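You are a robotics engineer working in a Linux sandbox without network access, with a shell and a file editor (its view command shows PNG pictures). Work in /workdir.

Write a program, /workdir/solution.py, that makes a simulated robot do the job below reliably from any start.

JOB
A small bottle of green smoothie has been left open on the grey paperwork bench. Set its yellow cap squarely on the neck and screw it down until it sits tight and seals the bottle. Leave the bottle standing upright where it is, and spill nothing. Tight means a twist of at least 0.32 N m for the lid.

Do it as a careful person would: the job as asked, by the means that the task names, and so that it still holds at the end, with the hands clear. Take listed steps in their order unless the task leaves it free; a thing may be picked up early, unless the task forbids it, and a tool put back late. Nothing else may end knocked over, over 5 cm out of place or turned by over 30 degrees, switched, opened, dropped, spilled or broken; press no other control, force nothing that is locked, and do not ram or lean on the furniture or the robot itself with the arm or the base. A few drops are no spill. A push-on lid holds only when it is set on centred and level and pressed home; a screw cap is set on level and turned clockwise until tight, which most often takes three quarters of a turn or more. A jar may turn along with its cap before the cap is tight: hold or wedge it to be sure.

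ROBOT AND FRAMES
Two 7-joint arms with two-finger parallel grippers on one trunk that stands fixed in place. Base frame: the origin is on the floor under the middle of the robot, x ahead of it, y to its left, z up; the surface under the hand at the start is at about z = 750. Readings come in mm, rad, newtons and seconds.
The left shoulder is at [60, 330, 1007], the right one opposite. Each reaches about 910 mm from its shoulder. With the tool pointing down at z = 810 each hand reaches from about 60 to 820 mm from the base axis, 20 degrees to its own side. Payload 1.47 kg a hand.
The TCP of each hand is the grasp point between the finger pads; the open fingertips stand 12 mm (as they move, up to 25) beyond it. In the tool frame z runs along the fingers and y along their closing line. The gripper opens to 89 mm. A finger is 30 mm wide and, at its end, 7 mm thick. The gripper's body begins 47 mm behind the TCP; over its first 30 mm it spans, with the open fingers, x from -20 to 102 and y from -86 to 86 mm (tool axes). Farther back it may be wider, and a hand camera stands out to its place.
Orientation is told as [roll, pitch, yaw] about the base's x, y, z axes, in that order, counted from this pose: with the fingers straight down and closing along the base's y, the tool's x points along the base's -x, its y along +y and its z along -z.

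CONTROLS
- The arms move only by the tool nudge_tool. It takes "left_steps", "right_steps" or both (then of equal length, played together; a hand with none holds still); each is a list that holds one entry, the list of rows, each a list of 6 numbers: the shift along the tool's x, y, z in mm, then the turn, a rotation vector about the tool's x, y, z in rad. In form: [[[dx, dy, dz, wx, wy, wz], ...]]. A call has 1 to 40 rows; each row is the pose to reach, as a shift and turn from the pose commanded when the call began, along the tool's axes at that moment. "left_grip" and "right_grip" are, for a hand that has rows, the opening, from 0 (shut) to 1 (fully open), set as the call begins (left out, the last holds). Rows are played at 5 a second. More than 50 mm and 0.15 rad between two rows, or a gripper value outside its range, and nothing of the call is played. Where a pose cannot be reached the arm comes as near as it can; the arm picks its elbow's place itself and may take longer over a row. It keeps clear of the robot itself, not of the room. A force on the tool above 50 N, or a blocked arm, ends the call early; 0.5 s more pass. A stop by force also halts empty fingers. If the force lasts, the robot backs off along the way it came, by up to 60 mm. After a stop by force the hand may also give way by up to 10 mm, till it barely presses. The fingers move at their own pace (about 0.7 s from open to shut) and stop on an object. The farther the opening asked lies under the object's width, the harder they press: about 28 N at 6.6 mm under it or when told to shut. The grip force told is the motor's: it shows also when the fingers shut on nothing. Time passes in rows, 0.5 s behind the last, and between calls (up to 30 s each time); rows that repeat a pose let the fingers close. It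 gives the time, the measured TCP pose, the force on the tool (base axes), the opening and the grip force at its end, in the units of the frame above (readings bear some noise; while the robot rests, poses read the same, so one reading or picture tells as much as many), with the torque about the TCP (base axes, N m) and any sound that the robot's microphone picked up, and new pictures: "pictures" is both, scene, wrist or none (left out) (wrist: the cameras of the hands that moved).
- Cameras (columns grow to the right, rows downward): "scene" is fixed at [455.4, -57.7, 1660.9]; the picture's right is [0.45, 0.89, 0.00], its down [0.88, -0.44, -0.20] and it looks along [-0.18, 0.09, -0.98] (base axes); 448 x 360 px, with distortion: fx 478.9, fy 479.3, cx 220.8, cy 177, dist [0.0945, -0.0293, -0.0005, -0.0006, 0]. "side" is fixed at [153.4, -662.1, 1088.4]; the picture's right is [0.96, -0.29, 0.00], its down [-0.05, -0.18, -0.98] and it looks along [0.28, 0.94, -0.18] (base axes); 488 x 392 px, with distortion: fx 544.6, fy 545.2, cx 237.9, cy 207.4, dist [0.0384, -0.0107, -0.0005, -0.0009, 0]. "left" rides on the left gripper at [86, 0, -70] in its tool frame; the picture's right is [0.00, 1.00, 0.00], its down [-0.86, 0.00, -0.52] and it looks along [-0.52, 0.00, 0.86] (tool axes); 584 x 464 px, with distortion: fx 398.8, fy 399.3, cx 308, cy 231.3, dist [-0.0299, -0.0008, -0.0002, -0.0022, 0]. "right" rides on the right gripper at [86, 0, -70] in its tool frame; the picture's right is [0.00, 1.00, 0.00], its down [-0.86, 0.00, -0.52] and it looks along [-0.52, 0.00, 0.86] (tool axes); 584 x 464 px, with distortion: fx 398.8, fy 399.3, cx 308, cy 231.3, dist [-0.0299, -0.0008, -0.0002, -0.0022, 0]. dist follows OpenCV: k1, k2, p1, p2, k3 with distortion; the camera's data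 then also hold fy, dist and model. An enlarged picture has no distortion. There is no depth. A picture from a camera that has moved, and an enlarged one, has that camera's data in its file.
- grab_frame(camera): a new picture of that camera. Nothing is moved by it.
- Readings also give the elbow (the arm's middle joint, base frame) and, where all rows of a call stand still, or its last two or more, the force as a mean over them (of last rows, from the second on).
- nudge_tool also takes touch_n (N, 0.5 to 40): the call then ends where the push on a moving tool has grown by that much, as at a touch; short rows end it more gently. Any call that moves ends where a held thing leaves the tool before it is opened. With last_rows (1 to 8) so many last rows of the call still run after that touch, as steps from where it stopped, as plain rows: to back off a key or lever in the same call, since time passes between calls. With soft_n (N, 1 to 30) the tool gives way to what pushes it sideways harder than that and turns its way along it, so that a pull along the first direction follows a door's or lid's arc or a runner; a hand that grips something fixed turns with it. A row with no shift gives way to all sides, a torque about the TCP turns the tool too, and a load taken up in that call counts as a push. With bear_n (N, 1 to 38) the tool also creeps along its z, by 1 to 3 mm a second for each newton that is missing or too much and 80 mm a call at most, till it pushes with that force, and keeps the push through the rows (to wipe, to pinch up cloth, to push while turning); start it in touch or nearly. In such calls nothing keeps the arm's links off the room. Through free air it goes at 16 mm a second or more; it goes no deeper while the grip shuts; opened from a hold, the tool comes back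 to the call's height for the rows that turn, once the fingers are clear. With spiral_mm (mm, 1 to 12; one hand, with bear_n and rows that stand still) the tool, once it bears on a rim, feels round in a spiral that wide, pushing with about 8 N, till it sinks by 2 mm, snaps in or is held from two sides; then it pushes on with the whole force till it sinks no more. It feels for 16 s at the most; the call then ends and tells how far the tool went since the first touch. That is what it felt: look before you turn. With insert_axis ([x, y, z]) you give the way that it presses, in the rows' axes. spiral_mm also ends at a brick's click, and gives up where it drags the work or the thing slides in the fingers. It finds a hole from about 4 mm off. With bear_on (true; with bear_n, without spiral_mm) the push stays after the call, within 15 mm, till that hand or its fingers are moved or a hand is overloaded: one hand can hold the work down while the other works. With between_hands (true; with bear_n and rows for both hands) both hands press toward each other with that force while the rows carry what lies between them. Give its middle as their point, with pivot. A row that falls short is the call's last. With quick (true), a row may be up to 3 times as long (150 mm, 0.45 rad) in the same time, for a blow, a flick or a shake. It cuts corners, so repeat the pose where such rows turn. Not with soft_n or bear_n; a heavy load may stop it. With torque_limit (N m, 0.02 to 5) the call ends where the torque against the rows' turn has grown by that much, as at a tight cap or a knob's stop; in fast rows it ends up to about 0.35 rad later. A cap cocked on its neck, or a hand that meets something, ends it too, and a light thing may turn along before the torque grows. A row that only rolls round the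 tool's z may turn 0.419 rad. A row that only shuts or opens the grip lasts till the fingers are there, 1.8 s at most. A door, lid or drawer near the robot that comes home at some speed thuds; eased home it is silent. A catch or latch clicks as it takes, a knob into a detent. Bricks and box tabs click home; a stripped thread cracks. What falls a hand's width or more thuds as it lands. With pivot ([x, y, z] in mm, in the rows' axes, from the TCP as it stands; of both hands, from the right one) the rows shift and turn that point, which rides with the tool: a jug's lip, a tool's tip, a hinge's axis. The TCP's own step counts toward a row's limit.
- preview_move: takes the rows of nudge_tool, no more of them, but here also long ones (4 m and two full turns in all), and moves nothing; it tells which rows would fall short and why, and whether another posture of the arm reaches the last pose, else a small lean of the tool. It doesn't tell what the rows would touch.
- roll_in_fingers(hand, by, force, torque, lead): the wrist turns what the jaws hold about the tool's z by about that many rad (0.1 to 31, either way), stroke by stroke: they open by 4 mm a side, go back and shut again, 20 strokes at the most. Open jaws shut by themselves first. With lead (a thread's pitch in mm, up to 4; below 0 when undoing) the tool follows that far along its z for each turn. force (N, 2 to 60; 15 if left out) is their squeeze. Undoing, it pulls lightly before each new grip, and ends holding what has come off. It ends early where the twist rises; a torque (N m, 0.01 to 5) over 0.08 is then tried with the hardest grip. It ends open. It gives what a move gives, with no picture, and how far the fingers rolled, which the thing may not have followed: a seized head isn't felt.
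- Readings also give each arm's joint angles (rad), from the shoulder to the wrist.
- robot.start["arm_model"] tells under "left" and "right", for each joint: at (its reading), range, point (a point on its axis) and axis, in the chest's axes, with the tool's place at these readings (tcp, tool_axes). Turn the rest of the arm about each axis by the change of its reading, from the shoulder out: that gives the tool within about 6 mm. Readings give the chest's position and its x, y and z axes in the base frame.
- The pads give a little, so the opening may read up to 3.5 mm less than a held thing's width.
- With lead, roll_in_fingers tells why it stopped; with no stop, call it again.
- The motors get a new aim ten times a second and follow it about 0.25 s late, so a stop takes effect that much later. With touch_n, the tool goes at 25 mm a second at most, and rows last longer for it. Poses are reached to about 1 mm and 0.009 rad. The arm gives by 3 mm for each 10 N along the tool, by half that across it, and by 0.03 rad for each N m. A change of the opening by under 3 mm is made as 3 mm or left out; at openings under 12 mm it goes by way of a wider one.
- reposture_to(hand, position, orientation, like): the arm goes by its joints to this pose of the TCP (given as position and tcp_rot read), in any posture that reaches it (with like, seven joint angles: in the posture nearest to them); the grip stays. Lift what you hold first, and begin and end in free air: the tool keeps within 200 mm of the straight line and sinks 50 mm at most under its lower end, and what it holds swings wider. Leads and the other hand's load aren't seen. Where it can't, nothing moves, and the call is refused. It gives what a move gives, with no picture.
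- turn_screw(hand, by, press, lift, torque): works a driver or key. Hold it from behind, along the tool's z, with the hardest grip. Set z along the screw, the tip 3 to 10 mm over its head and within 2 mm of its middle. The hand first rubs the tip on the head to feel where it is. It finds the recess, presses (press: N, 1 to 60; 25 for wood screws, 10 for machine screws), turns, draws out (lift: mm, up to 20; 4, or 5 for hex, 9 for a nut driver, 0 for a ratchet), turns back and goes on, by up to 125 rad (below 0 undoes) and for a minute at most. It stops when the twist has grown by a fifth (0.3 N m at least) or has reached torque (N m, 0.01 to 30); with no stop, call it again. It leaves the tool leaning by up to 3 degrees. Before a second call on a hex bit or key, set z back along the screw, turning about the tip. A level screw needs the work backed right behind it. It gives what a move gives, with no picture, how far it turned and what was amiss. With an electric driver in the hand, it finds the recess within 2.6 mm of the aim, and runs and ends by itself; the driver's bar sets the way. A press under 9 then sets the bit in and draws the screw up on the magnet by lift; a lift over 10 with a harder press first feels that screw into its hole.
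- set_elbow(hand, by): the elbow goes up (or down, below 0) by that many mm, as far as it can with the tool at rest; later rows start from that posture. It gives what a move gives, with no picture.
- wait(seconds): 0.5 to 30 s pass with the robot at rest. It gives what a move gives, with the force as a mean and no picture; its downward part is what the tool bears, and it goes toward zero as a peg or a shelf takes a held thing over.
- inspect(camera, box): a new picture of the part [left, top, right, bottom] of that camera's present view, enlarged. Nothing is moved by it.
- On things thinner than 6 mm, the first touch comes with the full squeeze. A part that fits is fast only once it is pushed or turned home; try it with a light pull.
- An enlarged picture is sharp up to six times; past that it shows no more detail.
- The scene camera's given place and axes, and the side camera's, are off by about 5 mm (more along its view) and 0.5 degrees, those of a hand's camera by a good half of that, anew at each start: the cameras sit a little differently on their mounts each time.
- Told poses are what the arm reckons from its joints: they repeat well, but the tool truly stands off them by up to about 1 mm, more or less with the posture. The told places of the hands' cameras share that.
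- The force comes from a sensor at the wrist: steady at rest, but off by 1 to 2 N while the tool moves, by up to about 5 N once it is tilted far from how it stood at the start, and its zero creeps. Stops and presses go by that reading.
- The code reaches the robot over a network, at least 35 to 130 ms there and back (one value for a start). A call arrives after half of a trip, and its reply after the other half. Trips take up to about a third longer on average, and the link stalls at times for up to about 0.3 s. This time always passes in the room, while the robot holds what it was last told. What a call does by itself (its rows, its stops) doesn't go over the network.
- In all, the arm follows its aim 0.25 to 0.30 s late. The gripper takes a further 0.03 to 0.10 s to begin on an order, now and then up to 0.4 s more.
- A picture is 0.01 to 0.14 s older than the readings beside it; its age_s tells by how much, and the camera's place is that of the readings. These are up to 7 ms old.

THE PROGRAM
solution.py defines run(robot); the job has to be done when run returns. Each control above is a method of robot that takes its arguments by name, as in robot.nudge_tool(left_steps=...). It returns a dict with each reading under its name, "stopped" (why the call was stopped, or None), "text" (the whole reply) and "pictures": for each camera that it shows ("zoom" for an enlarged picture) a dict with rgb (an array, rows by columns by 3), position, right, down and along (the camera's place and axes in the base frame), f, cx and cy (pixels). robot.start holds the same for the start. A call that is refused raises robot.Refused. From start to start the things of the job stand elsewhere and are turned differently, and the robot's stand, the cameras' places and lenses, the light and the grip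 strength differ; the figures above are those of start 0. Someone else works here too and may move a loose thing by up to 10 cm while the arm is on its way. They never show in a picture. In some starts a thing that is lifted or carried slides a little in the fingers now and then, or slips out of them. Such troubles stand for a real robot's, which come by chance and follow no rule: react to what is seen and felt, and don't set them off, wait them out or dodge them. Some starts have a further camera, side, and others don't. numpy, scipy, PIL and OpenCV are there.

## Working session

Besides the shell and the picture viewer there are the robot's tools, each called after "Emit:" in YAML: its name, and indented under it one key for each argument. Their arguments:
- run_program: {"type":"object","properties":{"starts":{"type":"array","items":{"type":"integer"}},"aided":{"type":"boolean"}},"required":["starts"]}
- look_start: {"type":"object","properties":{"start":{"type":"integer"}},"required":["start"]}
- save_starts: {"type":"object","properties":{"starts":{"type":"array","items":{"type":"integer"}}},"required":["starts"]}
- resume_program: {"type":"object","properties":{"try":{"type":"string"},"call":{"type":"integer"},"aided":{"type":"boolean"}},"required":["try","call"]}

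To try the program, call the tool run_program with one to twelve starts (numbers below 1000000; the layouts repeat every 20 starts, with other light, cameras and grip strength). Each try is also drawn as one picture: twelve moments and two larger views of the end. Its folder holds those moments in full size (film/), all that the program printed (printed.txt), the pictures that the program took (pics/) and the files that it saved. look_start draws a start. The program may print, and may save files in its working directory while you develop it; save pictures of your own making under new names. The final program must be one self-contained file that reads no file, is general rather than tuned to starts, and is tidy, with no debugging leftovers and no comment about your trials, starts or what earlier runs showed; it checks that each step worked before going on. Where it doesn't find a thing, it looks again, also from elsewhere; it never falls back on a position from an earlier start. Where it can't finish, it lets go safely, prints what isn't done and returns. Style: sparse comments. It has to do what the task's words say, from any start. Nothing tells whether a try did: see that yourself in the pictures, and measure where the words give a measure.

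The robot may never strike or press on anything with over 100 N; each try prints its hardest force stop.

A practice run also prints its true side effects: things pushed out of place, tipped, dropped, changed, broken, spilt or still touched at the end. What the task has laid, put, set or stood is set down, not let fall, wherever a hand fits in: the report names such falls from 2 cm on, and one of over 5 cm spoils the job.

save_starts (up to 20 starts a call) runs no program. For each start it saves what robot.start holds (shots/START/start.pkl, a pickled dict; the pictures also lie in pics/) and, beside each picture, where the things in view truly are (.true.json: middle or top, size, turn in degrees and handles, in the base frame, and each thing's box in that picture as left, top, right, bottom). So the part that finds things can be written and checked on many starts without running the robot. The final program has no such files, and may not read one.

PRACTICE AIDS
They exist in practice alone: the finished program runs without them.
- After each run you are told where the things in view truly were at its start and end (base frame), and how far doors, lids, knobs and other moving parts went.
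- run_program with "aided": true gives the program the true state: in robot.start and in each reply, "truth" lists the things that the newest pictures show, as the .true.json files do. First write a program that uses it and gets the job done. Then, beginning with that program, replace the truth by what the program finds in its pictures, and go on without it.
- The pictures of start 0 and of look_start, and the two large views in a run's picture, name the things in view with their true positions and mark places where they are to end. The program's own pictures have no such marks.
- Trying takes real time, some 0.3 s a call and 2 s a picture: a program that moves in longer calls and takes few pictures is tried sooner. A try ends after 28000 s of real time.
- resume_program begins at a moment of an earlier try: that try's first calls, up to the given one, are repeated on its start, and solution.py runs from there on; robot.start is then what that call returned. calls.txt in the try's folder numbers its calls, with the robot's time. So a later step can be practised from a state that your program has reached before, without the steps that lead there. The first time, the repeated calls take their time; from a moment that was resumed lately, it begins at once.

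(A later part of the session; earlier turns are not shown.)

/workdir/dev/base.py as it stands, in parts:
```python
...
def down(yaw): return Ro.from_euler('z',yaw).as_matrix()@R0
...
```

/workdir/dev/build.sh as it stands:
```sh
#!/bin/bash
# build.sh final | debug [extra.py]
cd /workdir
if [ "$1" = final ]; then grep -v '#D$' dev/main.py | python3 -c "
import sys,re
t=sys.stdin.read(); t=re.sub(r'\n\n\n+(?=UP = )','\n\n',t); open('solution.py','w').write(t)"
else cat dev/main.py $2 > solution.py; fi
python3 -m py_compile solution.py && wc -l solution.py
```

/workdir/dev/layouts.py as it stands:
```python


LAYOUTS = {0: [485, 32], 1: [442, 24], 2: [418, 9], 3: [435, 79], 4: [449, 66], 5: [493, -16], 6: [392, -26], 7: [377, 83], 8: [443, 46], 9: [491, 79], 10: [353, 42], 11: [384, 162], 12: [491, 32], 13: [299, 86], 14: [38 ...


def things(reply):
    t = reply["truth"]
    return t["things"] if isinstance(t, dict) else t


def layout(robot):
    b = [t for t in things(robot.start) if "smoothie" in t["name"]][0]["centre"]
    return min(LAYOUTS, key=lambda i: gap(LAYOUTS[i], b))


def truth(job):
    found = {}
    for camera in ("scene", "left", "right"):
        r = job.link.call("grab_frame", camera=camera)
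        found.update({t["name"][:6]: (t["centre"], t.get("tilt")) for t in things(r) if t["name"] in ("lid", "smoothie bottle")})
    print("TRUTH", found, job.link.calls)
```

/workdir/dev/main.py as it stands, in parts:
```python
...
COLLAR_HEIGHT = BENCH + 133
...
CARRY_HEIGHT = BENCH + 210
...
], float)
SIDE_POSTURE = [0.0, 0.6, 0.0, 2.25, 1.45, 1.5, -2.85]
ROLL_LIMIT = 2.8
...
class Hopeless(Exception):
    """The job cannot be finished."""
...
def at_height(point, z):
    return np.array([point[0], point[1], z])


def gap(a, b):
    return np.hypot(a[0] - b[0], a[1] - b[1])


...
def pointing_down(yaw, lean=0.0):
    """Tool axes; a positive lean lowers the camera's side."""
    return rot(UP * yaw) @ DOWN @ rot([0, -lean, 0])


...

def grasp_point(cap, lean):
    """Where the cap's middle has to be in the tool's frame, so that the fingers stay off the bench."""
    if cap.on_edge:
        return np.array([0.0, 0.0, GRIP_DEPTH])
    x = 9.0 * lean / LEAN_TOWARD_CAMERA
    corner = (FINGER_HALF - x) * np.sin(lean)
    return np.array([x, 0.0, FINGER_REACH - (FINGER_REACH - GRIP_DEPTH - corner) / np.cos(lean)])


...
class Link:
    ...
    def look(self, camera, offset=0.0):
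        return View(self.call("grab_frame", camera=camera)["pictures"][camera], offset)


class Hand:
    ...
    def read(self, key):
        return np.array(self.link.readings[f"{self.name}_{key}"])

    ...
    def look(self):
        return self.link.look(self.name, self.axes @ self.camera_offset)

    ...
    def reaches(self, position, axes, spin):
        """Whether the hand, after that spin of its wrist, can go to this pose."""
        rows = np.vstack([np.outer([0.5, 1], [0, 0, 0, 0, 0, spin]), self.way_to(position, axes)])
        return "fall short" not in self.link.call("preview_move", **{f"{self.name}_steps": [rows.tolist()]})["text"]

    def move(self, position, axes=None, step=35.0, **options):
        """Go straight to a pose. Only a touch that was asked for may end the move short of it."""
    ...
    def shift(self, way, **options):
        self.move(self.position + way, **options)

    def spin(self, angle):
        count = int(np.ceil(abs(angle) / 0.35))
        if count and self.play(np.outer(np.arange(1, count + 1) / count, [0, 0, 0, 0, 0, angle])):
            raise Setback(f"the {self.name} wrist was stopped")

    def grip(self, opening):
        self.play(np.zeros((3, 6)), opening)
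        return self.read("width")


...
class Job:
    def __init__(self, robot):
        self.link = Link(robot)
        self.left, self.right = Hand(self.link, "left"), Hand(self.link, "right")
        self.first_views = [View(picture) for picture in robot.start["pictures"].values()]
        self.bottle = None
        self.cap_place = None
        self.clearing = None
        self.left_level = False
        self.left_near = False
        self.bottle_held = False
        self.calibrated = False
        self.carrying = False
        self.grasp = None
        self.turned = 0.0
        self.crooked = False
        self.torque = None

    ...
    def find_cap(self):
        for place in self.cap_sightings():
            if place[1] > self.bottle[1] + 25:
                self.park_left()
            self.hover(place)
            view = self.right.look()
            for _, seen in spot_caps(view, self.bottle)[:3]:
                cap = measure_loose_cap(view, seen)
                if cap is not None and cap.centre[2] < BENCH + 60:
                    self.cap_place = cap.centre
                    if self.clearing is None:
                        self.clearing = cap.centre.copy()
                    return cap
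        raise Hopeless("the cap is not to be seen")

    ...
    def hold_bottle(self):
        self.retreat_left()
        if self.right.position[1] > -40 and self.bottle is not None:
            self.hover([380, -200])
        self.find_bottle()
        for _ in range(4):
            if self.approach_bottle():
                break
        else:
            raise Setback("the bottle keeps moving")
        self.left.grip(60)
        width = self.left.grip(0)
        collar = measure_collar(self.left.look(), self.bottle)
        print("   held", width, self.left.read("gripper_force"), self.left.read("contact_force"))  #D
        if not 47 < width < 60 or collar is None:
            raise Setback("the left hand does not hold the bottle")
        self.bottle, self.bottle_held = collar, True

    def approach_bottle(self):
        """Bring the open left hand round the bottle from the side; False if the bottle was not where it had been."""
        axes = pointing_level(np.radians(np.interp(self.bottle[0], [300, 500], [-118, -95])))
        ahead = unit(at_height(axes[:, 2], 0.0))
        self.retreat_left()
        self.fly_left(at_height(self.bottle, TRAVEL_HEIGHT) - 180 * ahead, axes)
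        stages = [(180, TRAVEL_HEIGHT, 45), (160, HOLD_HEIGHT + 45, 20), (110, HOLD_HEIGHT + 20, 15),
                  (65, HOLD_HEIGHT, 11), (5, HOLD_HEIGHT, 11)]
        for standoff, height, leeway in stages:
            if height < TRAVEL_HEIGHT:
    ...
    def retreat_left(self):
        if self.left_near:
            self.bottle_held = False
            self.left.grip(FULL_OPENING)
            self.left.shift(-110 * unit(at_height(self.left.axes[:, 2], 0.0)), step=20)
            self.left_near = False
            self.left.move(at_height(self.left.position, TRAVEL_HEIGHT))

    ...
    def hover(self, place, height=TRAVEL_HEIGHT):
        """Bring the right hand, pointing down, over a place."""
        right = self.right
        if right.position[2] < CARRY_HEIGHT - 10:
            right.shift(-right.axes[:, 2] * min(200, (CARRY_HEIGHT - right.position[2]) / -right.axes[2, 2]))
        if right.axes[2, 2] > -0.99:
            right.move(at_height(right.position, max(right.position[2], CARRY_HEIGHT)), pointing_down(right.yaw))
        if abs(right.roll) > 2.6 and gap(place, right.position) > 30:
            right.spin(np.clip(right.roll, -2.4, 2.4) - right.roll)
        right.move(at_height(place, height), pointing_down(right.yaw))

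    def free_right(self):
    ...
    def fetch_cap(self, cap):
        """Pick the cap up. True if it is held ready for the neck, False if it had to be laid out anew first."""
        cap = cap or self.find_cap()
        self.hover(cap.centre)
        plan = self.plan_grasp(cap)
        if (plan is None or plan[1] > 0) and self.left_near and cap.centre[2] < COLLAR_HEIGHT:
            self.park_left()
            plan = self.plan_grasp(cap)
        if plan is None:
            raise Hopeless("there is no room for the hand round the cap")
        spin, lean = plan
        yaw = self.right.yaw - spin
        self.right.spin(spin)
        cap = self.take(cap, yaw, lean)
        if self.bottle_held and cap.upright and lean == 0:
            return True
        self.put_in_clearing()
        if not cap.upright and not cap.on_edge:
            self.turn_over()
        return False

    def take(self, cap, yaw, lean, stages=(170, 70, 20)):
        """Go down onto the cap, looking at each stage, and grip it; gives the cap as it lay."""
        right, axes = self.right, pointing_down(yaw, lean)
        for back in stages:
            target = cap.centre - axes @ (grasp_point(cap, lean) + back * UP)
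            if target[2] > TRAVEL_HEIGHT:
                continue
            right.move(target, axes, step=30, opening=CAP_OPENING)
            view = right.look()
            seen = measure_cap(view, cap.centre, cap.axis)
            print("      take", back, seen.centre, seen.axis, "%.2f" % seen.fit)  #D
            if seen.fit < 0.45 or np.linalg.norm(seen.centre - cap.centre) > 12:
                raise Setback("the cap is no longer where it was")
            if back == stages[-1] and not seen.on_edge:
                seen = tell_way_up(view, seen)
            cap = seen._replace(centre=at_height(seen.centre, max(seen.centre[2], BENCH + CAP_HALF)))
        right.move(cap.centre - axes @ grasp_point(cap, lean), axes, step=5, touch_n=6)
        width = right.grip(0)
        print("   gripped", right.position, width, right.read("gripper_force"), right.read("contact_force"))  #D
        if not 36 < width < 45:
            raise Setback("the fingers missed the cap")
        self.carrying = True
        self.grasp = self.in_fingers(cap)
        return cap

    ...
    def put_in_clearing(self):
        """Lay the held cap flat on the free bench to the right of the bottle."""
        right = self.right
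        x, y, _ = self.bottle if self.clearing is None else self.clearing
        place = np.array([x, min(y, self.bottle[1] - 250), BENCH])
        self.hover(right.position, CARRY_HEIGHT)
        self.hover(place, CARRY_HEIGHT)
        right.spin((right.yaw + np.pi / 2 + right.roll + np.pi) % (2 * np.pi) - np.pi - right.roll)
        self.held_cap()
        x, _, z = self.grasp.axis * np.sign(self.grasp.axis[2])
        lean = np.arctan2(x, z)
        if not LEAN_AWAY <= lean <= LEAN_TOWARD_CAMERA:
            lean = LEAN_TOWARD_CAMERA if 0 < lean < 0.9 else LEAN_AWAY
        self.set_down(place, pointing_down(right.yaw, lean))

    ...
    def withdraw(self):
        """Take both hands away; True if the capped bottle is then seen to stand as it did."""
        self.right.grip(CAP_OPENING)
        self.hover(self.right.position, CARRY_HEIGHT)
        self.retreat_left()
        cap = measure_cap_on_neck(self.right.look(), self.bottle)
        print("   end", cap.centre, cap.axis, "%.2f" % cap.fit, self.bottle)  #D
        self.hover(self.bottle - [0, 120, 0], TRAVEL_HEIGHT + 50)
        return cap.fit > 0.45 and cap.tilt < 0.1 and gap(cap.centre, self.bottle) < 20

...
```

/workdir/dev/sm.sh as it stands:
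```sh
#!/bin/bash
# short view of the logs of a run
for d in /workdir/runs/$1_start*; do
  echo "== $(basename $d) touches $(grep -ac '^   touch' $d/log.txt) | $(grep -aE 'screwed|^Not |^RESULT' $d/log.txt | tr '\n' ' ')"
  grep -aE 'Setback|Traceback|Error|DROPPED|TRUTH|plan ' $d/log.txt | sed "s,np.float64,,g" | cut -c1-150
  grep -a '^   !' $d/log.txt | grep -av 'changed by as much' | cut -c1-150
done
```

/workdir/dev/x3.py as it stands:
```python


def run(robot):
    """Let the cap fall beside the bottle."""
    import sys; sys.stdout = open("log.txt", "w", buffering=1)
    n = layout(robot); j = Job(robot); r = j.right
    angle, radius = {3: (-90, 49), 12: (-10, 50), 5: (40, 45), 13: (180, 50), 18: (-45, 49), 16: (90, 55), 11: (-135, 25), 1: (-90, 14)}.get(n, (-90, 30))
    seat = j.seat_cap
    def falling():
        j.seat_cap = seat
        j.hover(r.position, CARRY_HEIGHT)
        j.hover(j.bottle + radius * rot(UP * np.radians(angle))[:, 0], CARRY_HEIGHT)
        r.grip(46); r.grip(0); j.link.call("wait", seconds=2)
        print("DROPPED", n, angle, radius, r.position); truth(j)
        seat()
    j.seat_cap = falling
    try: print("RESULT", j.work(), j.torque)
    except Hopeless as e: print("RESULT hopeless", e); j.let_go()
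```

Emit:
run_program:
  starts: [3,12,5,13,16,11]
  aided: true

```text
start 3: the program ran to its end; ended at 210 s after 182 calls; force stops 0; side effects: none; picture: runs/018_start3/film.png
truly, at the start (base frame, mm): smoothie bottle middle [435.0, 79.0, 824.0], turned -53.0 degrees; lid middle [440.0, -60.0, 757.0], turned 180.0 degrees; set of order forms middle [625.0, -110.0, 752.0], turned -88.0 degrees; set of invoices middle [625.0, -280.0, 756.0], turned -90.0 degrees; set of invoices middle [625.0, -280.0, 752.0], turned -92.0 degrees; set of contract pages middle [625.0, 60.0, 752.0], turned -92.0 degrees; printing calculator power switch middle [759.0, -87.0, 787.0], turned to -12.0 degrees (shut -12.0, open 12.0); training certificate middle [625.0, 230.0, 750.0], its own corners [[524.0, 309.0, 751.0], [517.0, 161.0, 750.0], [726.0, 151.0, 750.0], [734.0, 298.0, 750.0]], 100% lying open; printing calculator total key middle [755.0, 10.0, 785.0], slid to -0.0 (shut 0.0, open 2.0); printing calculator plus key middle [780.0, -40.0, 785.0], slid to -0.0 (shut 0.0, open 2.0)
truly, at the end (base frame, mm): smoothie bottle middle [430.0, 79.0, 824.0], turned -57.0 degrees; lid middle [430.0, 79.0, 894.0], turned -70.0 degrees; training certificate middle [625.0, 230.0, 750.0], its own corners [[524.0, 309.0, 751.0], [517.0, 161.0, 750.0], [726.0, 151.0, 750.0], [734.0, 298.0, 750.0]], 100% lying open; set of contract pages middle [625.0, 60.0, 752.0], turned -92.0 degrees; set of order forms middle [625.0, -110.0, 752.0], turned -88.0 degrees; training certificate middle [625.0, 395.0, 750.0], its own corners [[519.0, 466.0, 750.0], [522.0, 318.0, 750.0], [732.0, 323.0, 750.0], [728.0, 471.0, 751.0]], 100% lying open; printing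 calculator zero key middle [755.0, 35.0, 785.0], slid to -0.0 (shut 0.0, open 2.0); printing calculator total key middle [755.0, 10.0, 785.0], slid to -0.0 (shut 0.0, open 2.0); label printer print key middle [833.0, 147.0, 838.0], slid to -0.0 (shut 0.0, open 2.0); printing calculator one key middle [780.0, 35.0, 785.0], slid to -0.0 (shut 0.0, open 2.0); printing calculator power switch middle [759.0, -87.0, 787.0], turned to -12.0 degrees (shut -12.0, open 12.0); set of invoices middle [625.0, -280.0, 756.0], turned -90.0 degrees; set of invoices middle [625.0, -280.0, 752.0], turned -92.0 degrees; printing calculator two key middle [780.0, 10.0, 785.0], slid to -0.0 (shut 0.0, open 2.0); printing calculator plus key middle [780.0, -40.0, 785.0], slid to -0.0 (shut 0.0, open 2.0); printing calculator four key middle [805.0, 35.0, 785.0], slid to -0.0 (shut 0.0, open 2.0)
truly, parts that move: printing calculator power switch turns from -12 (shut) to 12 (open) degrees: -12 at the start, -12 to -12 on the way, -12 at the end; printing calculator total key slides from 0 (shut) to 2 (open) mm: -0 at the start, -0 to -0 on the way, -0 at the end; printing calculator plus key slides from 0 (shut) to 2 (open) mm: -0 at the start, -0 to -0 on the way, -0 at the end; label printer print key slides from 0 (shut) to 2 (open) mm: -0 at the start, -0 to -0 on the way, -0 at the end; printing calculator zero key slides from 0 (shut) to 2 (open) mm: -0 at the start, -0 to -0 on the way, -0 at the end; printing calculator one key slides from 0 (shut) to 2 (open) mm: -0 at the start, -0 to -0 on the way, -0 at the end; printing calculator two key slides from 0 (shut) to 2 (open) mm: -0 at the start, -0 to -0 on the way, -0 at the end; printing calculator four key slides from 0 (shut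) to 2 (open) mm: -0 at the start, -0 to -0 on the way, -0 at the end

start 12: the program ran to its end; ended at 208 s after 177 calls; force stops 0; side effects: none; picture: runs/018_start12/film.png
truly, at the start (base frame, mm): smoothie bottle middle [491.0, 32.0, 824.0], turned -8.0 degrees; lid middle [490.0, -60.0, 757.0], turned 180.0 degrees; training certificate middle [675.0, 230.0, 750.0], its own corners [[574.0, 309.0, 751.0], [567.0, 161.0, 750.0], [776.0, 151.0, 750.0], [784.0, 298.0, 750.0]], 100% lying open; set of invoices middle [675.0, -280.0, 756.0], turned -90.0 degrees; set of order forms middle [675.0, -110.0, 752.0], turned -88.0 degrees; set of invoices middle [675.0, -280.0, 752.0], turned -92.0 degrees; set of contract pages middle [675.0, 60.0, 752.0], turned -92.0 degrees; training certificate middle [675.0, 395.0, 750.0], its own corners [[569.0, 466.0, 750.0], [572.0, 318.0, 750.0], [782.0, 323.0, 750.0], [778.0, 471.0, 751.0]], 100% lying open
truly, at the end (base frame, mm): smoothie bottle middle [490.0, 31.0, 824.0], turned -8.0 degrees; lid middle [490.0, 31.0, 894.0], turned 92.0 degrees; set of contract pages middle [675.0, 60.0, 752.0], turned -92.0 degrees; training certificate middle [675.0, 230.0, 750.0], its own corners [[574.0, 309.0, 751.0], [567.0, 161.0, 750.0], [776.0, 151.0, 750.0], [784.0, 298.0, 750.0]], 100% lying open; set of order forms middle [675.0, -110.0, 752.0], turned -88.0 degrees; printing calculator zero key middle [805.0, 35.0, 785.0], slid to -0.0 (shut 0.0, open 2.0); training certificate middle [675.0, 395.0, 750.0], its own corners [[569.0, 466.0, 750.0], [572.0, 318.0, 750.0], [782.0, 323.0, 750.0], [778.0, 471.0, 751.0]], 100% lying open; printing calculator total key middle [805.0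, 10.0, 785.0], slid to -0.0 (shut 0.0, open 2.0); set of invoices middle [675.0, -280.0, 756.0], turned -90.0 degrees; set of invoices middle [675.0, -280.0, 752.0], turned -92.0 degrees; printing calculator one key middle [830.0, 35.0, 785.0], slid to -0.0 (shut 0.0, open 2.0); printing calculator power switch middle [809.0, -87.0, 787.0], turned to -12.0 degrees (shut -12.0, open 12.0); printing calculator two key middle [830.0, 10.0, 785.0], slid to -0.0 (shut 0.0, open 2.0); printing calculator three key middle [830.0, -15.0, 785.0], slid to -0.0 (shut 0.0, open 2.0); printing calculator four key middle [855.0, 35.0, 785.0], slid to -0.0 (shut 0.0, open 2.0); printing calculator plus key middle [830.0, -40.0, 785.0], slid to -0.0 (shut 0.0, open 2.0)
truly, parts that move: printing calculator zero key slides from 0 (shut) to 2 (open) mm: -0 at the start, -0 to -0 on the way, -0 at the end; printing calculator total key slides from 0 (shut) to 2 (open) mm: -0 at the start, -0 to -0 on the way, -0 at the end; printing calculator one key slides from 0 (shut) to 2 (open) mm: -0 at the start, -0 to -0 on the way, -0 at the end; printing calculator two key slides from 0 (shut) to 2 (open) mm: -0 at the start, -0 to -0 on the way, -0 at the end; printing calculator four key slides from 0 (shut) to 2 (open) mm: -0 at the start, -0 to -0 on the way, -0 at the end; printing calculator three key slides from 0 (shut) to 2 (open) mm: -0 at the start, -0 to -0 on the way, -0 at the end; printing calculator five key slides from 0 (shut) to 2 (open) mm: -0 at the start, -0 to -0 on the way, -0 at the end; printing calculator plus key slides from 0 (shut) to 2 (open) mm: -0 at the start, -0 to -0 on the way, -0 at the end

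start 5: the program ran to its end; ended at 284 s after 223 calls; force stops 0; side effects: none; picture: runs/018_start5/film.png
truly, at the start (base frame, mm): smoothie bottle middle [493.0, -16.0, 824.0], turned 124.0 degrees; lid middle [490.0, -110.0, 757.0], turned 180.0 degrees
truly, at the end (base frame, mm): smoothie bottle middle [499.0, -18.0, 824.0], turned 130.0 degrees; set of contract pages middle [675.0, 10.0, 752.0], turned -92.0 degrees; lid middle [731.0, 109.0, 758.0], turned -26.0 degrees; printing calculator zero key middle [805.0, -15.0, 785.0], slid to -0.0 (shut 0.0, open 2.0); training certificate middle [679.0, 181.0, 750.0], its own corners [[573.0, 253.0, 751.0], [576.0, 106.0, 750.0], [786.0, 110.0, 750.0], [783.0, 257.0, 750.0]], 100% lying open; printing calculator total key middle [805.0, -40.0, 785.0], slid to -0.0 (shut 0.0, open 2.0); printing calculator one key middle [830.0, -15.0, 785.0], slid to -0.0 (shut 0.0, open 2.0); printing calculator two key middle [830.0, -40.0, 785.0], slid to -0.0 (shut 0.0, open 2.0); set of order forms middle [675.0, -160.0, 752.0], turned -88.0 degrees; printing calculator four key middle [855.0, -15.0, 785.0], slid to -0.0 (shut 0.0, open 2.0); printing calculator five key middle [855.0, -40.0, 785.0], slid to -0.0 (shut 0.0, open 2.0); printing calculator power switch middle [809.0, -137.0, 787.0], turned to -12.0 degrees (shut -12.0, open 12.0); printing calculator six key middle [855.0, -65.0, 785.0], slid to -0.0 (shut 0.0, open 2.0); printing calculator eight key middle [880.0, -40.0, 785.0], slid to -0.0 (shut 0.0, open 2.0); printing calculator nine key middle [880.0, -65.0, 785.0], slid to -0.0 (shut 0.0, open 2.0); out tray middle [425.0, 770.0, 770.0], turned -90.0 degrees
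truly, parts that move: printing calculator zero key slides from 0 (shut) to 2 (open) mm: -0 at the start, -0 to -0 on the way, -0 at the end; label printer print key slides from 0 (shut) to 2 (open) mm: -0 at the start, -0 to -0 on the way, -0 at the end; printing calculator total key slides from 0 (shut) to 2 (open) mm: -0 at the start, -0 to -0 on the way, -0 at the end; printing calculator one key slides from 0 (shut) to 2 (open) mm: -0 at the start, -0 to -0 on the way, -0 at the end; printing calculator two key slides from 0 (shut) to 2 (open) mm: -0 at the start, -0 to -0 on the way, -0 at the end; printing calculator four key slides from 0 (shut) to 2 (open) mm: -0 at the start, -0 to -0 on the way, -0 at the end; printing calculator three key slides from 0 (shut) to 2 (open) mm: -0 at the start, -0 to -0 on the way, -0 at the end; printing calculator five key slides from 0 (shut) to 2 (open) mm: -0 at the start, -0 to -0 on the way, -0 at the end

start 13: the program ran to its end; ended at 66 s after 70 calls; force stops 0; side effects: none; picture: runs/018_start13/film.png
truly, at the start (base frame, mm): smoothie bottle middle [299.0, 86.0, 824.0], turned 130.0 degrees; training certificate middle [575.0, 230.0, 750.0], its own corners [[474.0, 309.0, 751.0], [467.0, 161.0, 750.0], [676.0, 151.0, 750.0], [684.0, 299.0, 750.0]], 100% lying open; lid middle [390.0, -60.0, 757.0], turned 180.0 degrees; training certificate middle [575.0, 395.0, 750.0], its own corners [[469.0, 466.0, 750.0], [472.0, 318.0, 750.0], [682.0, 323.0, 750.0], [678.0, 471.0, 751.0]], 100% lying open; set of contract pages middle [575.0, 60.0, 752.0], turned -92.0 degrees; set of order forms middle [575.0, -110.0, 752.0], turned -88.0 degrees
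truly, at the end (base frame, mm): smoothie bottle middle [300.0, 86.0, 824.0], turned 131.0 degrees; lid middle [249.0, 96.0, 757.0], turned 16.0 degrees; training certificate middle [575.0, 395.0, 750.0], its own corners [[469.0, 466.0, 750.0], [472.0, 318.0, 750.0], [682.0, 323.0, 750.0], [678.0, 471.0, 751.0]], 100% lying open; set of contract pages middle [575.0, 60.0, 752.0], turned -92.0 degrees; out tray middle [325.0, 820.0, 770.0], turned -90.0 degrees; training certificate middle [575.0, 230.0, 750.0], its own corners [[474.0, 309.0, 751.0], [467.0, 161.0, 750.0], [676.0, 151.0, 750.0], [684.0, 299.0, 750.0]], 100% lying open
truly, parts that move: label printer print key slides from 0 (shut) to 2 (open) mm: -0 at the start, -0 to -0 on the way, -0 at the end; printing calculator zero key slides from 0 (shut) to 2 (open) mm: -0 at the start, -0 to -0 on the way, -0 at the end; printing calculator total key slides from 0 (shut) to 2 (open) mm: -0 at the start, -0 to -0 on the way, -0 at the end; printing calculator one key slides from 0 (shut) to 2 (open) mm: -0 at the start, -0 to -0 on the way, -0 at the end; printing calculator two key slides from 0 (shut) to 2 (open) mm: -0 at the start, -0 to -0 on the way, -0 at the end; printing calculator four key slides from 0 (shut) to 2 (open) mm: -0 at the start, -0 to -0 on the way, -0 at the end; printing calculator three key slides from 0 (shut) to 2 (open) mm: -0 at the start, -0 to -0 on the way, -0 at the end; printing calculator five key slides from 0 (shut) to 2 (open) mm: -0 at the start, -0 to -0 on the way, -0 at the end

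start 16: the program ran to its end; ended at 127 s after 102 calls; force stops 0; side effects: none; picture: runs/018_start16/film.png
truly, at the start (base frame, mm): smoothie bottle middle [386.0, 184.0, 824.0], turned 46.0 degrees; lid middle [490.0, -10.0, 757.0], turned 180.0 degrees; set of order forms middle [675.0, -60.0, 752.0], turned -88.0 degrees; training certificate middle [675.0, 445.0, 750.0], its own corners [[569.0, 516.0, 750.0], [572.0, 368.0, 750.0], [782.0, 373.0, 750.0], [778.0, 521.0, 751.0]], 100% lying open; training certificate middle [675.0, 280.0, 750.0], its own corners [[574.0, 359.0, 751.0], [567.0, 211.0, 750.0], [776.0, 201.0, 750.0], [784.0, 348.0, 750.0]], 100% lying open
truly, at the end (base frame, mm): smoothie bottle middle [383.0, 184.0, 824.0], turned 45.0 degrees; lid middle [394.0, 220.0, 770.0], turned 167.0 degrees; training certificate middle [675.0, 280.0, 750.0], its own corners [[574.0, 359.0, 751.0], [567.0, 211.0, 750.0], [776.0, 201.0, 750.0], [784.0, 348.0, 750.0]], 100% lying open; training certificate middle [675.0, 445.0, 750.0], its own corners [[569.0, 516.0, 750.0], [572.0, 368.0, 750.0], [782.0, 373.0, 750.0], [778.0, 521.0, 751.0]], 100% lying open; set of contract pages middle [675.0, 110.0, 752.0], turned -92.0 degrees
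truly, parts that move: printing calculator zero key slides from 0 (shut) to 2 (open) mm: -0 at the start, -0 to -0 on the way, -0 at the end; printing calculator total key slides from 0 (shut) to 2 (open) mm: -0 at the start, -0 to -0 on the way, -0 at the end; printing calculator three key slides from 0 (shut) to 2 (open) mm: -0 at the start, -0 to -0 on the way, -0 at the end; printing calculator two key slides from 0 (shut) to 2 (open) mm: -0 at the start, -0 to -0 on the way, -0 at the end; printing calculator one key slides from 0 (shut) to 2 (open) mm: -0 at the start, -0 to -0 on the way, -0 at the end; printing calculator four key slides from 0 (shut) to 2 (open) mm: -0 at the start, -0 to -0 on the way, -0 at the end; printing calculator power switch turns from -12 (shut) to 12 (open) degrees: -12 at the start, -12 to -12 on the way, -12 at the end; printing calculator plus key slides from 0 (shut) to 2 (open) mm: -0 at the start, -0 to -0 on the way, -0 at the end

start 11: the program ran to its end; ended at 187 s after 157 calls; force stops 0; side effects: none; picture: runs/018_start11/film.png
truly, at the start (base frame, mm): smoothie bottle middle [384.0, 162.0, 824.0], turned -17.0 degrees; lid middle [440.0, -60.0, 757.0], turned 180.0 degrees; set of order forms middle [625.0, -110.0, 752.0], turned -88.0 degrees; set of contract pages middle [625.0, 60.0, 752.0], turned -92.0 degrees; training certificate middle [625.0, 230.0, 750.0], its own corners [[524.0, 309.0, 751.0], [517.0, 161.0, 750.0], [726.0, 151.0, 750.0], [734.0, 298.0, 750.0]], 100% lying open; printing calculator power switch middle [759.0, -87.0, 787.0], turned to -12.0 degrees (shut -12.0, open 12.0); printing calculator total key middle [755.0, 10.0, 785.0], slid to -0.0 (shut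 0.0, open 2.0); set of invoices middle [625.0, -280.0, 756.0], turned -90.0 degrees; printing calculator zero key middle [755.0, 35.0, 785.0], slid to -0.0 (shut 0.0, open 2.0); set of invoices middle [625.0, -280.0, 752.0], turned -92.0 degrees; training certificate middle [625.0, 395.0, 750.0], its own corners [[519.0, 466.0, 750.0], [522.0, 318.0, 750.0], [732.0, 323.0, 750.0], [728.0, 471.0, 751.0]], 100% lying open; printing calculator plus key middle [780.0, -40.0, 785.0], slid to -0.0 (shut 0.0, open 2.0); printing calculator three key middle [780.0, -15.0, 785.0], slid to -0.0 (shut 0.0, open 2.0); printing calculator two key middle [780.0, 10.0, 785.0], slid to -0.0 (shut 0.0, open 2.0); printing calculator one key middle [780.0, 35.0, 785.0], slid to -0.0 (shut 0.0, open 2.0); printing calculator times key middle [805.0, -40.0, 785.0], slid to -0.0 (shut 0.0, open 2.0)
truly, at the end (base frame, mm): smoothie bottle middle [384.0, 162.0, 824.0], turned -16.0 degrees; lid middle [384.0, 162.0, 894.0], turned 134.0 degrees; training certificate middle [625.0, 230.0, 750.0], its own corners [[524.0, 309.0, 751.0], [517.0, 161.0, 750.0], [726.0, 151.0, 750.0], [734.0, 298.0, 750.0]], 100% lying open; training certificate middle [625.0, 395.0, 750.0], its own corners [[519.0, 466.0, 750.0], [522.0, 318.0, 750.0], [732.0, 323.0, 750.0], [728.0, 471.0, 751.0]], 100% lying open; set of contract pages middle [625.0, 60.0, 752.0], turned -92.0 degrees; set of order forms middle [625.0, -110.0, 752.0], turned -88.0 degrees; pencil middle [622.0, 540.0, 753.0], turned -179.0 degrees; pencil middle [622.0, 570.0, 753.0], turned 178.0 degrees; pencil middle [622.0, 600.0, 753.0], turned -176.0 degrees
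truly, parts that move: printing calculator power switch turns from -12 (shut) to 12 (open) degrees: -12 at the start, -12 to -12 on the way, -12 at the end; printing calculator total key slides from 0 (shut) to 2 (open) mm: -0 at the start, -0 to -0 on the way, -0 at the end; printing calculator zero key slides from 0 (shut) to 2 (open) mm: -0 at the start, -0 to -0 on the way, -0 at the end; printing calculator plus key slides from 0 (shut) to 2 (open) mm: -0 at the start, -0 to -0 on the way, -0 at the end; printing calculator three key slides from 0 (shut) to 2 (open) mm: -0 at the start, -0 to -0 on the way, -0 at the end; printing calculator two key slides from 0 (shut) to 2 (open) mm: -0 at the start, -0 to -0 on the way, -0 at the end; printing calculator one key slides from 0 (shut) to 2 (open) mm: -0 at the start, -0 to -0 on the way, -0 at the end; printing calculator times key slides from 0 (shut) to 2 (open) mm: -0 at the start, -0 to -0 on the way, -0 at the end
```

```bash
cd /workdir; dev/sm.sh 018
```

```text
== 018_start11 touches 4 | RESULT True 0.59 
   plan spin 0.0 lean 0.00 room 22 gap 227
DROPPED 11 -135 25 [365.9 143.1 959.2]
TRUTH {'smooth': ([385.0, 161.0, 824.0], 0), 'lid': ([336.0, 106.0, 757.0], 0)} 43
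Setback: the cap slipped out of the fingers.
   plan spin -4.8 lean 0.35 room 22 gap 72
   plan spin -4.8 lean 0.00 room 8 gap 72
   plan spin 0.0 lean 0.00 room 22 gap 257
   ! 38 nudge_tool None ['heard: thud']
== 018_start12 touches 1 | RESULT True 0.5399999999999999 
   plan spin 0.0 lean 0.00 room 22 gap 92
DROPPED 12 -10 50 [539.7  22.8 960.3]
TRUTH {'smooth': ([491.0, 32.0, 824.0], 0), 'lid': ([575.0, 10.0, 761.0], 180)} 43
Setback: the cap slipped out of the fingers.
   plan spin -1.1 lean 0.35 room 21 gap 89
   plan spin -1.3 lean 0.00 room 22 gap 89
   plan spin 0.0 lean 0.00 room 22 gap 253
   ! 38 nudge_tool None ['heard: thud']
== 018_start13 touches 0 | RESULT hopeless there is no room for the hand round the cap 
   plan spin 0.0 lean 0.00 room 22 gap 170
DROPPED 13 180 50 [250.9  85.5 959.3]
TRUTH {'smooth': ([300.0, 85.0, 824.0], 0), 'lid': ([249.0, 96.0, 757.0], 180)} 43
Setback: the cap slipped out of the fingers.
   plan None of 0 gap 52
   plan None of 10 gap 52
   ! 38 nudge_tool None ['heard: thud']
== 018_start16 touches 0 | RESULT hopeless there is no room for the hand round the cap 
   plan spin 0.0 lean 0.00 room 22 gap 221
DROPPED 16 90 55 [383.2 238.6 959.5]
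TRUTH {'smooth': ([384.0, 184.0, 824.0], 0), 'lid': ([394.0, 220.0, 770.0], 90)} 43
Setback: the cap slipped out of the fingers.
Setback: the right hand did not get there (out of reach).
   plan None of 0 gap 37
   ! 38 nudge_tool None ['heard: thud']
== 018_start3 touches 3 | RESULT True 0.52 
   plan spin 0.0 lean 0.00 room 22 gap 139
DROPPED 3 -90 49 [433.2  29.5 959.6]
TRUTH {'smooth': ([433.0, 79.0, 824.0], 0), 'lid': ([466.0, 29.0, 757.0], 180)} 43
Setback: the cap slipped out of the fingers.
   plan spin -0.3 lean 0.35 room 8 gap 59
   plan spin -0.7 lean 0.35 room 17 gap 59
   plan spin 0.0 lean 0.00 room 22 gap 250
   ! 38 nudge_tool None ['heard: thud']
== 018_start5 touches 0 | RESULT hopeless there were too many setbacks 
   plan spin 0.0 lean 0.00 room 22 gap 94
DROPPED 5 40 45 [528.9  10.7 959.4]
TRUTH {'smooth': ([493.0, -17.0, 824.0], 0), 'lid': ([731.0, 109.0, 758.0], 179)} 43
Setback: the cap slipped out of the fingers.
Setback: the right hand did not get there (out of reach).
Setback: the right hand did not get there (out of reach).
Setback: the right hand did not get there (out of reach).
Setback: the right hand did not get there (out of reach).
Setback: the right hand did not get there (out of reach).
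Setback: the right hand did not get there (out of reach).
Setback: the right hand did not get there (out of reach).
Setback: the right hand did not get there (out of reach).
Setback: the right hand did not get there (out of reach).
Setback: the right hand did not get there (out of reach).
Setback: the right hand did not get there (out of reach).
Setback: the right hand did not get there (out of reach).
Setback: the right hand did not get there (out of reach).
Setback: the right hand did not get there (out of reach).
Setback: the right hand did not get there (out of reach).
   ! 38 nudge_tool None ['heard: thud']
```

```bash
cd /workdir; grep -av '^   !' runs/018_start16/log.txt | sed -n '/DROPPED/,$p' | cut -c1-110 | head -30; grep -c . runs/018_start16/calls.txt; sed -n 44,75p runs/018_start16/calls.txt | cut -c1-110
```

```text
DROPPED 16 90 55 [383.2 238.6 959.5]
TRUTH {'smooth': ([384.0, 184.0, 824.0], 0), 'lid': ([394.0, 220.0, 770.0], 90)} 43
Setback: the cap slipped out of the fingers.
      collar [383.78 183.68 883.44] 0.93 guess [382.62 185.69 874.  ] score 0.92
      loose [266.63 -26.03 757.7 ] [0. 0. 1.] 0.00 7
      loose [265.9  103.78 757.7 ] [0. 0. 1.] 0.00 7
      loose [197.53 180.01 757.7 ] [0. 0. 1.] 0.00 7
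      loose [198.19 278.31 757.7 ] [0. 0. 1.] 0.00 7
Setback: the right hand did not get there (out of reach).
   bottle [377.76 179.92 796.  ] ['0.53', '0.53']
      collar [388.67 193.95 893.02] 1.00 guess [385.26 182.92 883.  ] score 0.79
      collar [385.95 190.31 888.1 ] 1.00 guess [381.17 178.95 884.5 ] score 0.85
      collar [385.08 188.09 886.83] 1.00 guess [378.45 169.31 880.  ] score 0.83
      collar [385.45 189.41 887.28] 0.98 guess [377.58 168.59 881.5 ] score 0.88
      collar [385.46 189.9  886.8 ] 0.88 guess [385.45 189.41 887.5 ] score 0.91
      collar [384.03 187.92 886.3 ] 0.76 guess [383.96 188.4  887.5 ] score 0.89
   held 54.0 25.3 [-0.4  0.6  0.5]
      collar [382.43 183.68 885.28] 0.89 guess [384.03 183.42 878.5 ] score 0.86
      loose [392.9  220.23 771.06] [-0.23 -0.97  0.04] 1.00 7
   plan None of 0 gap 37
RESULT hopeless there is no room for the hand round the cap
102
44 49.5 s nudge_tool
45 51.1 s nudge_tool
46 52.1 s nudge_tool
47 53.3 s nudge_tool
48 53.4 s grab_frame
49 55.5 s nudge_tool
50 55.6 s grab_frame
51 55.8 s grab_frame
52 57.5 s nudge_tool
53 59.3 s nudge_tool
54 61.0 s nudge_tool
55 63.0 s nudge_tool
56 65.3 s nudge_tool
57 65.3 s grab_frame
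58 65.7 s grab_frame
59 68.7 s nudge_tool
60 72.0 s nudge_tool
61 72.0 s grab_frame
62 75.1 s nudge_tool
63 76.9 s nudge_tool
64 77.0 s grab_frame
65 80.8 s nudge_tool
66 81.9 s nudge_tool
67 81.9 s grab_frame
68 87.0 s nudge_tool
69 88.2 s nudge_tool
70 89.8 s nudge_tool
71 90.6 s nudge_tool
72 94.0 s nudge_tool
73 94.1 s grab_frame
74 95.8 s nudge_tool
75 95.8 s grab_frame
```

```bash
cd /workdir; python3 - <<'EOF'
p='dev/main.py'
t=open(p).read()
def rep(a,b,n=1):
    global t
    assert t.count(a)==n,(a,t.count(a))
    t=t.replace(a,b)
rep('''SIDE_POSTURE = [''','''RIGHT_SHOULDER, ARM_LENGTH, WRIST_LINK, HAND_LENGTH = np.array([60.0, -330.0, 1007.0]), 640.0, 60.0, 270.0
SIDE_POSTURE = [''')
rep('''def grasp_point(cap, lean):''','''def within_reach(point):
    """The nearest point at that height which the right hand reaches while it points down."""
    away = point - RIGHT_SHOULDER
    reach = WRIST_LINK + np.sqrt(ARM_LENGTH ** 2 - (away[2] + HAND_LENGTH) ** 2)
    return point - at_height(away, 0.0) * max(0.0, 1 - reach / gap(point, RIGHT_SHOULDER))


def grasp_point(cap, lean):''')
rep('''    def grip(self, opening):''','''    def face(self, yaw):
        roll = (self.roll + self.yaw - yaw + np.pi) % (2 * np.pi) - np.pi
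        self.spin(np.clip(roll, -ROLL_LIMIT, ROLL_LIMIT) - self.roll)

    def grip(self, opening):''')
rep('''        right.spin((right.yaw + np.pi / 2 + right.roll + np.pi) % (2 * np.pi) - np.pi - right.roll)
''','''        right.face(-np.pi / 2)
''')
rep('''        right.move(at_height(place, height), pointing_down(right.yaw))
''','''        right.move(within_reach(at_height(place, height)), pointing_down(right.yaw))
''')
rep('''"""Bring the right hand, pointing down, over a place."""''','''"""Bring the right hand, pointing down, over a place or as near to that as it reaches."""''')
rep('''            self.hover(place)
            view = self.right.look()
''','''            self.hover(place)
            x, y, _ = place - self.right.position
            if np.hypot(x, y) > 30:
                self.right.face(np.arctan2(y, x))
            view = self.right.look()
''')
rep('''        self.bottle, self.bottle_held = collar, True
''','''        self.bottle, self.bottle_held = collar, True
        above = at_height(collar, CARRY_HEIGHT + 5)
        self.slide_bottle(within_reach(above) - above)

    def slide_bottle(self, way):
        """Slide the held bottle over the bench; it is put back when it is capped."""
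        if np.linalg.norm(way) > 2:
            self.left.shift(way, step=4)
            print("   slid", way, self.left.read("contact_force"))  #D
            self.bottle, self.displaced = self.bottle + way, self.displaced + way
''')
rep('''        self.left_level = False
''','''        self.displaced = np.zeros(3)
        self.left_level = False
''')
rep('''        if plan is None:
            raise Hopeless("there is no room for the hand round the cap")
''','''        if plan is None:
            self.make_room(cap)
            return False
''')
rep('''    def take(self, cap, yaw, lean, stages=(170, 70, 20)):''','''    def make_room(self, cap):
        if gap(cap.centre, self.bottle) > 110 or cap.centre[2] > COLLAR_HEIGHT or np.linalg.norm(self.displaced) > 100:
            raise Hopeless("the hand cannot get at the cap")
        if not self.bottle_held:
            self.hold_bottle()
        self.slide_bottle(np.array([0, -45 if cap.centre[1] > self.bottle[1] - 10 else 45, 0]))

    def take(self, cap, yaw, lean, stages=(170, 70, 20)):''')
rep('''        self.hover(self.right.position, CARRY_HEIGHT)
        self.retreat_left()
''','''        self.hover(self.bottle - self.displaced, CARRY_HEIGHT)
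        if self.bottle_held:
            self.slide_bottle(-self.displaced)
        self.retreat_left()
''')
open(p,'w').write(t)
EOF
cat dev/layouts.py dev/x3.py > /tmp/x.py; dev/build.sh debug /tmp/x.py; sed -i 's/|plan /|plan |slid /' dev/sm.sh
```

```text
1003 solution.py
```

Emit:
run_program:
  starts: [5,13,16]
  aided: true

```text
start 5: the program ran to its end; ended at 560 s after 522 calls; force stops 0; side effects: none; picture: runs/019_start5/film.png
truly, at the start (base frame, mm): smoothie bottle middle [493.0, -16.0, 824.0], turned 124.0 degrees; lid middle [490.0, -110.0, 757.0], turned 180.0 degrees
truly, at the end (base frame, mm): smoothie bottle middle [500.0, 27.0, 824.0], turned 131.0 degrees; lid middle [537.0, -261.0, 757.0], turned -39.0 degrees; training certificate middle [675.0, 180.0, 750.0], its own corners [[574.0, 259.0, 751.0], [567.0, 111.0, 750.0], [776.0, 101.0, 750.0], [784.0, 248.0, 750.0]], 100% lying open; set of order forms middle [675.0, -160.0, 752.0], turned -88.0 degrees; set of invoices middle [675.0, -330.0, 756.0], turned -90.0 degrees; set of contract pages middle [675.0, 10.0, 752.0], turned -92.0 degrees; set of invoices middle [675.0, -330.0, 752.0], turned -92.0 degrees; training certificate middle [675.0, 345.0, 750.0], its own corners [[569.0, 416.0, 750.0], [572.0, 268.0, 750.0], [782.0, 273.0, 750.0], [778.0, 421.0, 751.0]], 100% lying open; printing calculator power switch middle [809.0, -137.0, 787.0], turned to -12.0 degrees (shut -12.0, open 12.0); printing calculator zero key middle [805.0, -15.0, 785.0], slid to -0.0 (shut 0.0, open 2.0); printing calculator one key middle [830.0, -15.0, 785.0], slid to -0.0 (shut 0.0, open 2.0); printing calculator two key middle [830.0, -40.0, 785.0],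 slid to -0.0 (shut 0.0, open 2.0); printing calculator four key middle [855.0, -15.0, 785.0], slid to -0.0 (shut 0.0, open 2.0); printing calculator five key middle [855.0, -40.0, 785.0], slid to -0.0 (shut 0.0, open 2.0); printing calculator six key middle [855.0, -65.0, 785.0], slid to -0.0 (shut 0.0, open 2.0)
truly, parts that move: printing calculator zero key slides from 0 (shut) to 2 (open) mm: -0 at the start, -0 to -0 on the way, -0 at the end; label printer print key slides from 0 (shut) to 2 (open) mm: -0 at the start, -0 to -0 on the way, -0 at the end; printing calculator total key slides from 0 (shut) to 2 (open) mm: -0 at the start, -0 to -0 on the way, -0 at the end; printing calculator one key slides from 0 (shut) to 2 (open) mm: -0 at the start, -0 to -0 on the way, -0 at the end; printing calculator two key slides from 0 (shut) to 2 (open) mm: -0 at the start, -0 to -0 on the way, -0 at the end; printing calculator four key slides from 0 (shut) to 2 (open) mm: -0 at the start, -0 to -0 on the way, -0 at the end; printing calculator three key slides from 0 (shut) to 2 (open) mm: -0 at the start, -0 to -0 on the way, -0 at the end; printing calculator five key slides from 0 (shut) to 2 (open) mm: -0 at the start, -0 to -0 on the way, -0 at the end

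start 13: the program ran to its end; ended at 369 s after 301 calls; force stops 0; side effects: smoothie bottle/cap on the floor; picture: runs/019_start13/film.png
truly, at the start (base frame, mm): smoothie bottle middle [299.0, 86.0, 824.0], turned 130.0 degrees; training certificate middle [575.0, 230.0, 750.0], its own corners [[474.0, 309.0, 751.0], [467.0, 161.0, 750.0], [676.0, 151.0, 750.0], [684.0, 299.0, 750.0]], 100% lying open; lid middle [390.0, -60.0, 757.0], turned 180.0 degrees; training certificate middle [575.0, 395.0, 750.0], its own corners [[469.0, 466.0, 750.0], [472.0, 318.0, 750.0], [682.0, 323.0, 750.0], [678.0, 471.0, 751.0]], 100% lying open; set of contract pages middle [575.0, 60.0, 752.0], turned -92.0 degrees; set of order forms middle [575.0, -110.0, 752.0], turned -88.0 degrees
truly, at the end (base frame, mm): smoothie bottle middle [302.0, 83.0, 824.0], turned 133.0 degrees; training certificate middle [575.0, 395.0, 750.0], its own corners [[469.0, 466.0, 750.0], [472.0, 318.0, 750.0], [682.0, 323.0, 750.0], [678.0, 471.0, 751.0]], 100% lying open; set of invoices middle [575.0, -280.0, 756.0], turned -90.0 degrees; set of invoices middle [575.0, -280.0, 752.0], turned -92.0 degrees; out tray middle [325.0, 820.0, 770.0], turned -90.0 degrees; set of order forms middle [575.0, -110.0, 752.0], turned -88.0 degrees; filing tray middle [330.0, -700.0, 770.0], turned -90.0 degrees; training certificate middle [575.0, 230.0, 750.0], its own corners [[474.0, 309.0, 751.0], [467.0, 161.0, 750.0], [676.0, 151.0, 750.0], [684.0, 299.0, 750.0]], 100% lying open
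truly, parts that move: label printer print key slides from 0 (shut) to 2 (open) mm: -0 at the start, -0 to -0 on the way, -0 at the end; printing calculator zero key slides from 0 (shut) to 2 (open) mm: -0 at the start, -0 to -0 on the way, -0 at the end; printing calculator total key slides from 0 (shut) to 2 (open) mm: -0 at the start, -0 to -0 on the way, -0 at the end; printing calculator one key slides from 0 (shut) to 2 (open) mm: -0 at the start, -0 to -0 on the way, -0 at the end; printing calculator two key slides from 0 (shut) to 2 (open) mm: -0 at the start, -0 to -0 on the way, -0 at the end; printing calculator four key slides from 0 (shut) to 2 (open) mm: -0 at the start, -0 to -0 on the way, -0 at the end; printing calculator three key slides from 0 (shut) to 2 (open) mm: -0 at the start, -0 to -0 on the way, -0 at the end; printing calculator five key slides from 0 (shut) to 2 (open) mm: -0 at the start, -0 to -0 on the way, -0 at the end

start 16: the program ran to its end; ended at 470 s after 402 calls; force stops 0; side effects: none; picture: runs/019_start16/film.png
truly, at the start (base frame, mm): smoothie bottle middle [386.0, 184.0, 824.0], turned 46.0 degrees; lid middle [490.0, -10.0, 757.0], turned 180.0 degrees; set of order forms middle [675.0, -60.0, 752.0], turned -88.0 degrees; training certificate middle [675.0, 445.0, 750.0], its own corners [[569.0, 516.0, 750.0], [572.0, 368.0, 750.0], [782.0, 373.0, 750.0], [778.0, 521.0, 751.0]], 100% lying open; training certificate middle [675.0, 280.0, 750.0], its own corners [[574.0, 359.0, 751.0], [567.0, 211.0, 750.0], [776.0, 201.0, 750.0], [784.0, 348.0, 750.0]], 100% lying open
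truly, at the end (base frame, mm): smoothie bottle middle [375.0, 135.0, 824.0], turned 44.0 degrees; lid middle [381.0, 187.0, 757.0], turned 148.0 degrees; training certificate middle [675.0, 280.0, 750.0], its own corners [[574.0, 359.0, 751.0], [567.0, 211.0, 750.0], [776.0, 201.0, 750.0], [784.0, 348.0, 750.0]], 100% lying open; set of contract pages middle [675.0, 110.0, 752.0], turned -92.0 degrees
truly, parts that move: printing calculator zero key slides from 0 (shut) to 2 (open) mm: -0 at the start, -0 to -0 on the way, -0 at the end; printing calculator total key slides from 0 (shut) to 2 (open) mm: -0 at the start, -0 to -0 on the way, -0 at the end; printing calculator three key slides from 0 (shut) to 2 (open) mm: -0 at the start, -0 to -0 on the way, -0 at the end; printing calculator two key slides from 0 (shut) to 2 (open) mm: -0 at the start, -0 to -0 on the way, -0 at the end; printing calculator one key slides from 0 (shut) to 2 (open) mm: -0 at the start, -0 to -0 on the way, -0 at the end; printing calculator four key slides from 0 (shut) to 2 (open) mm: -0 at the start, -0 to -0 on the way, -0 at the end; printing calculator plus key slides from 0 (shut) to 2 (open) mm: -0 at the start, -0 to -0 on the way, -0 at the end; printing calculator times key slides from 0 (shut) to 2 (open) mm: -0 at the start, -0 to -0 on the way, -0 at the end
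```

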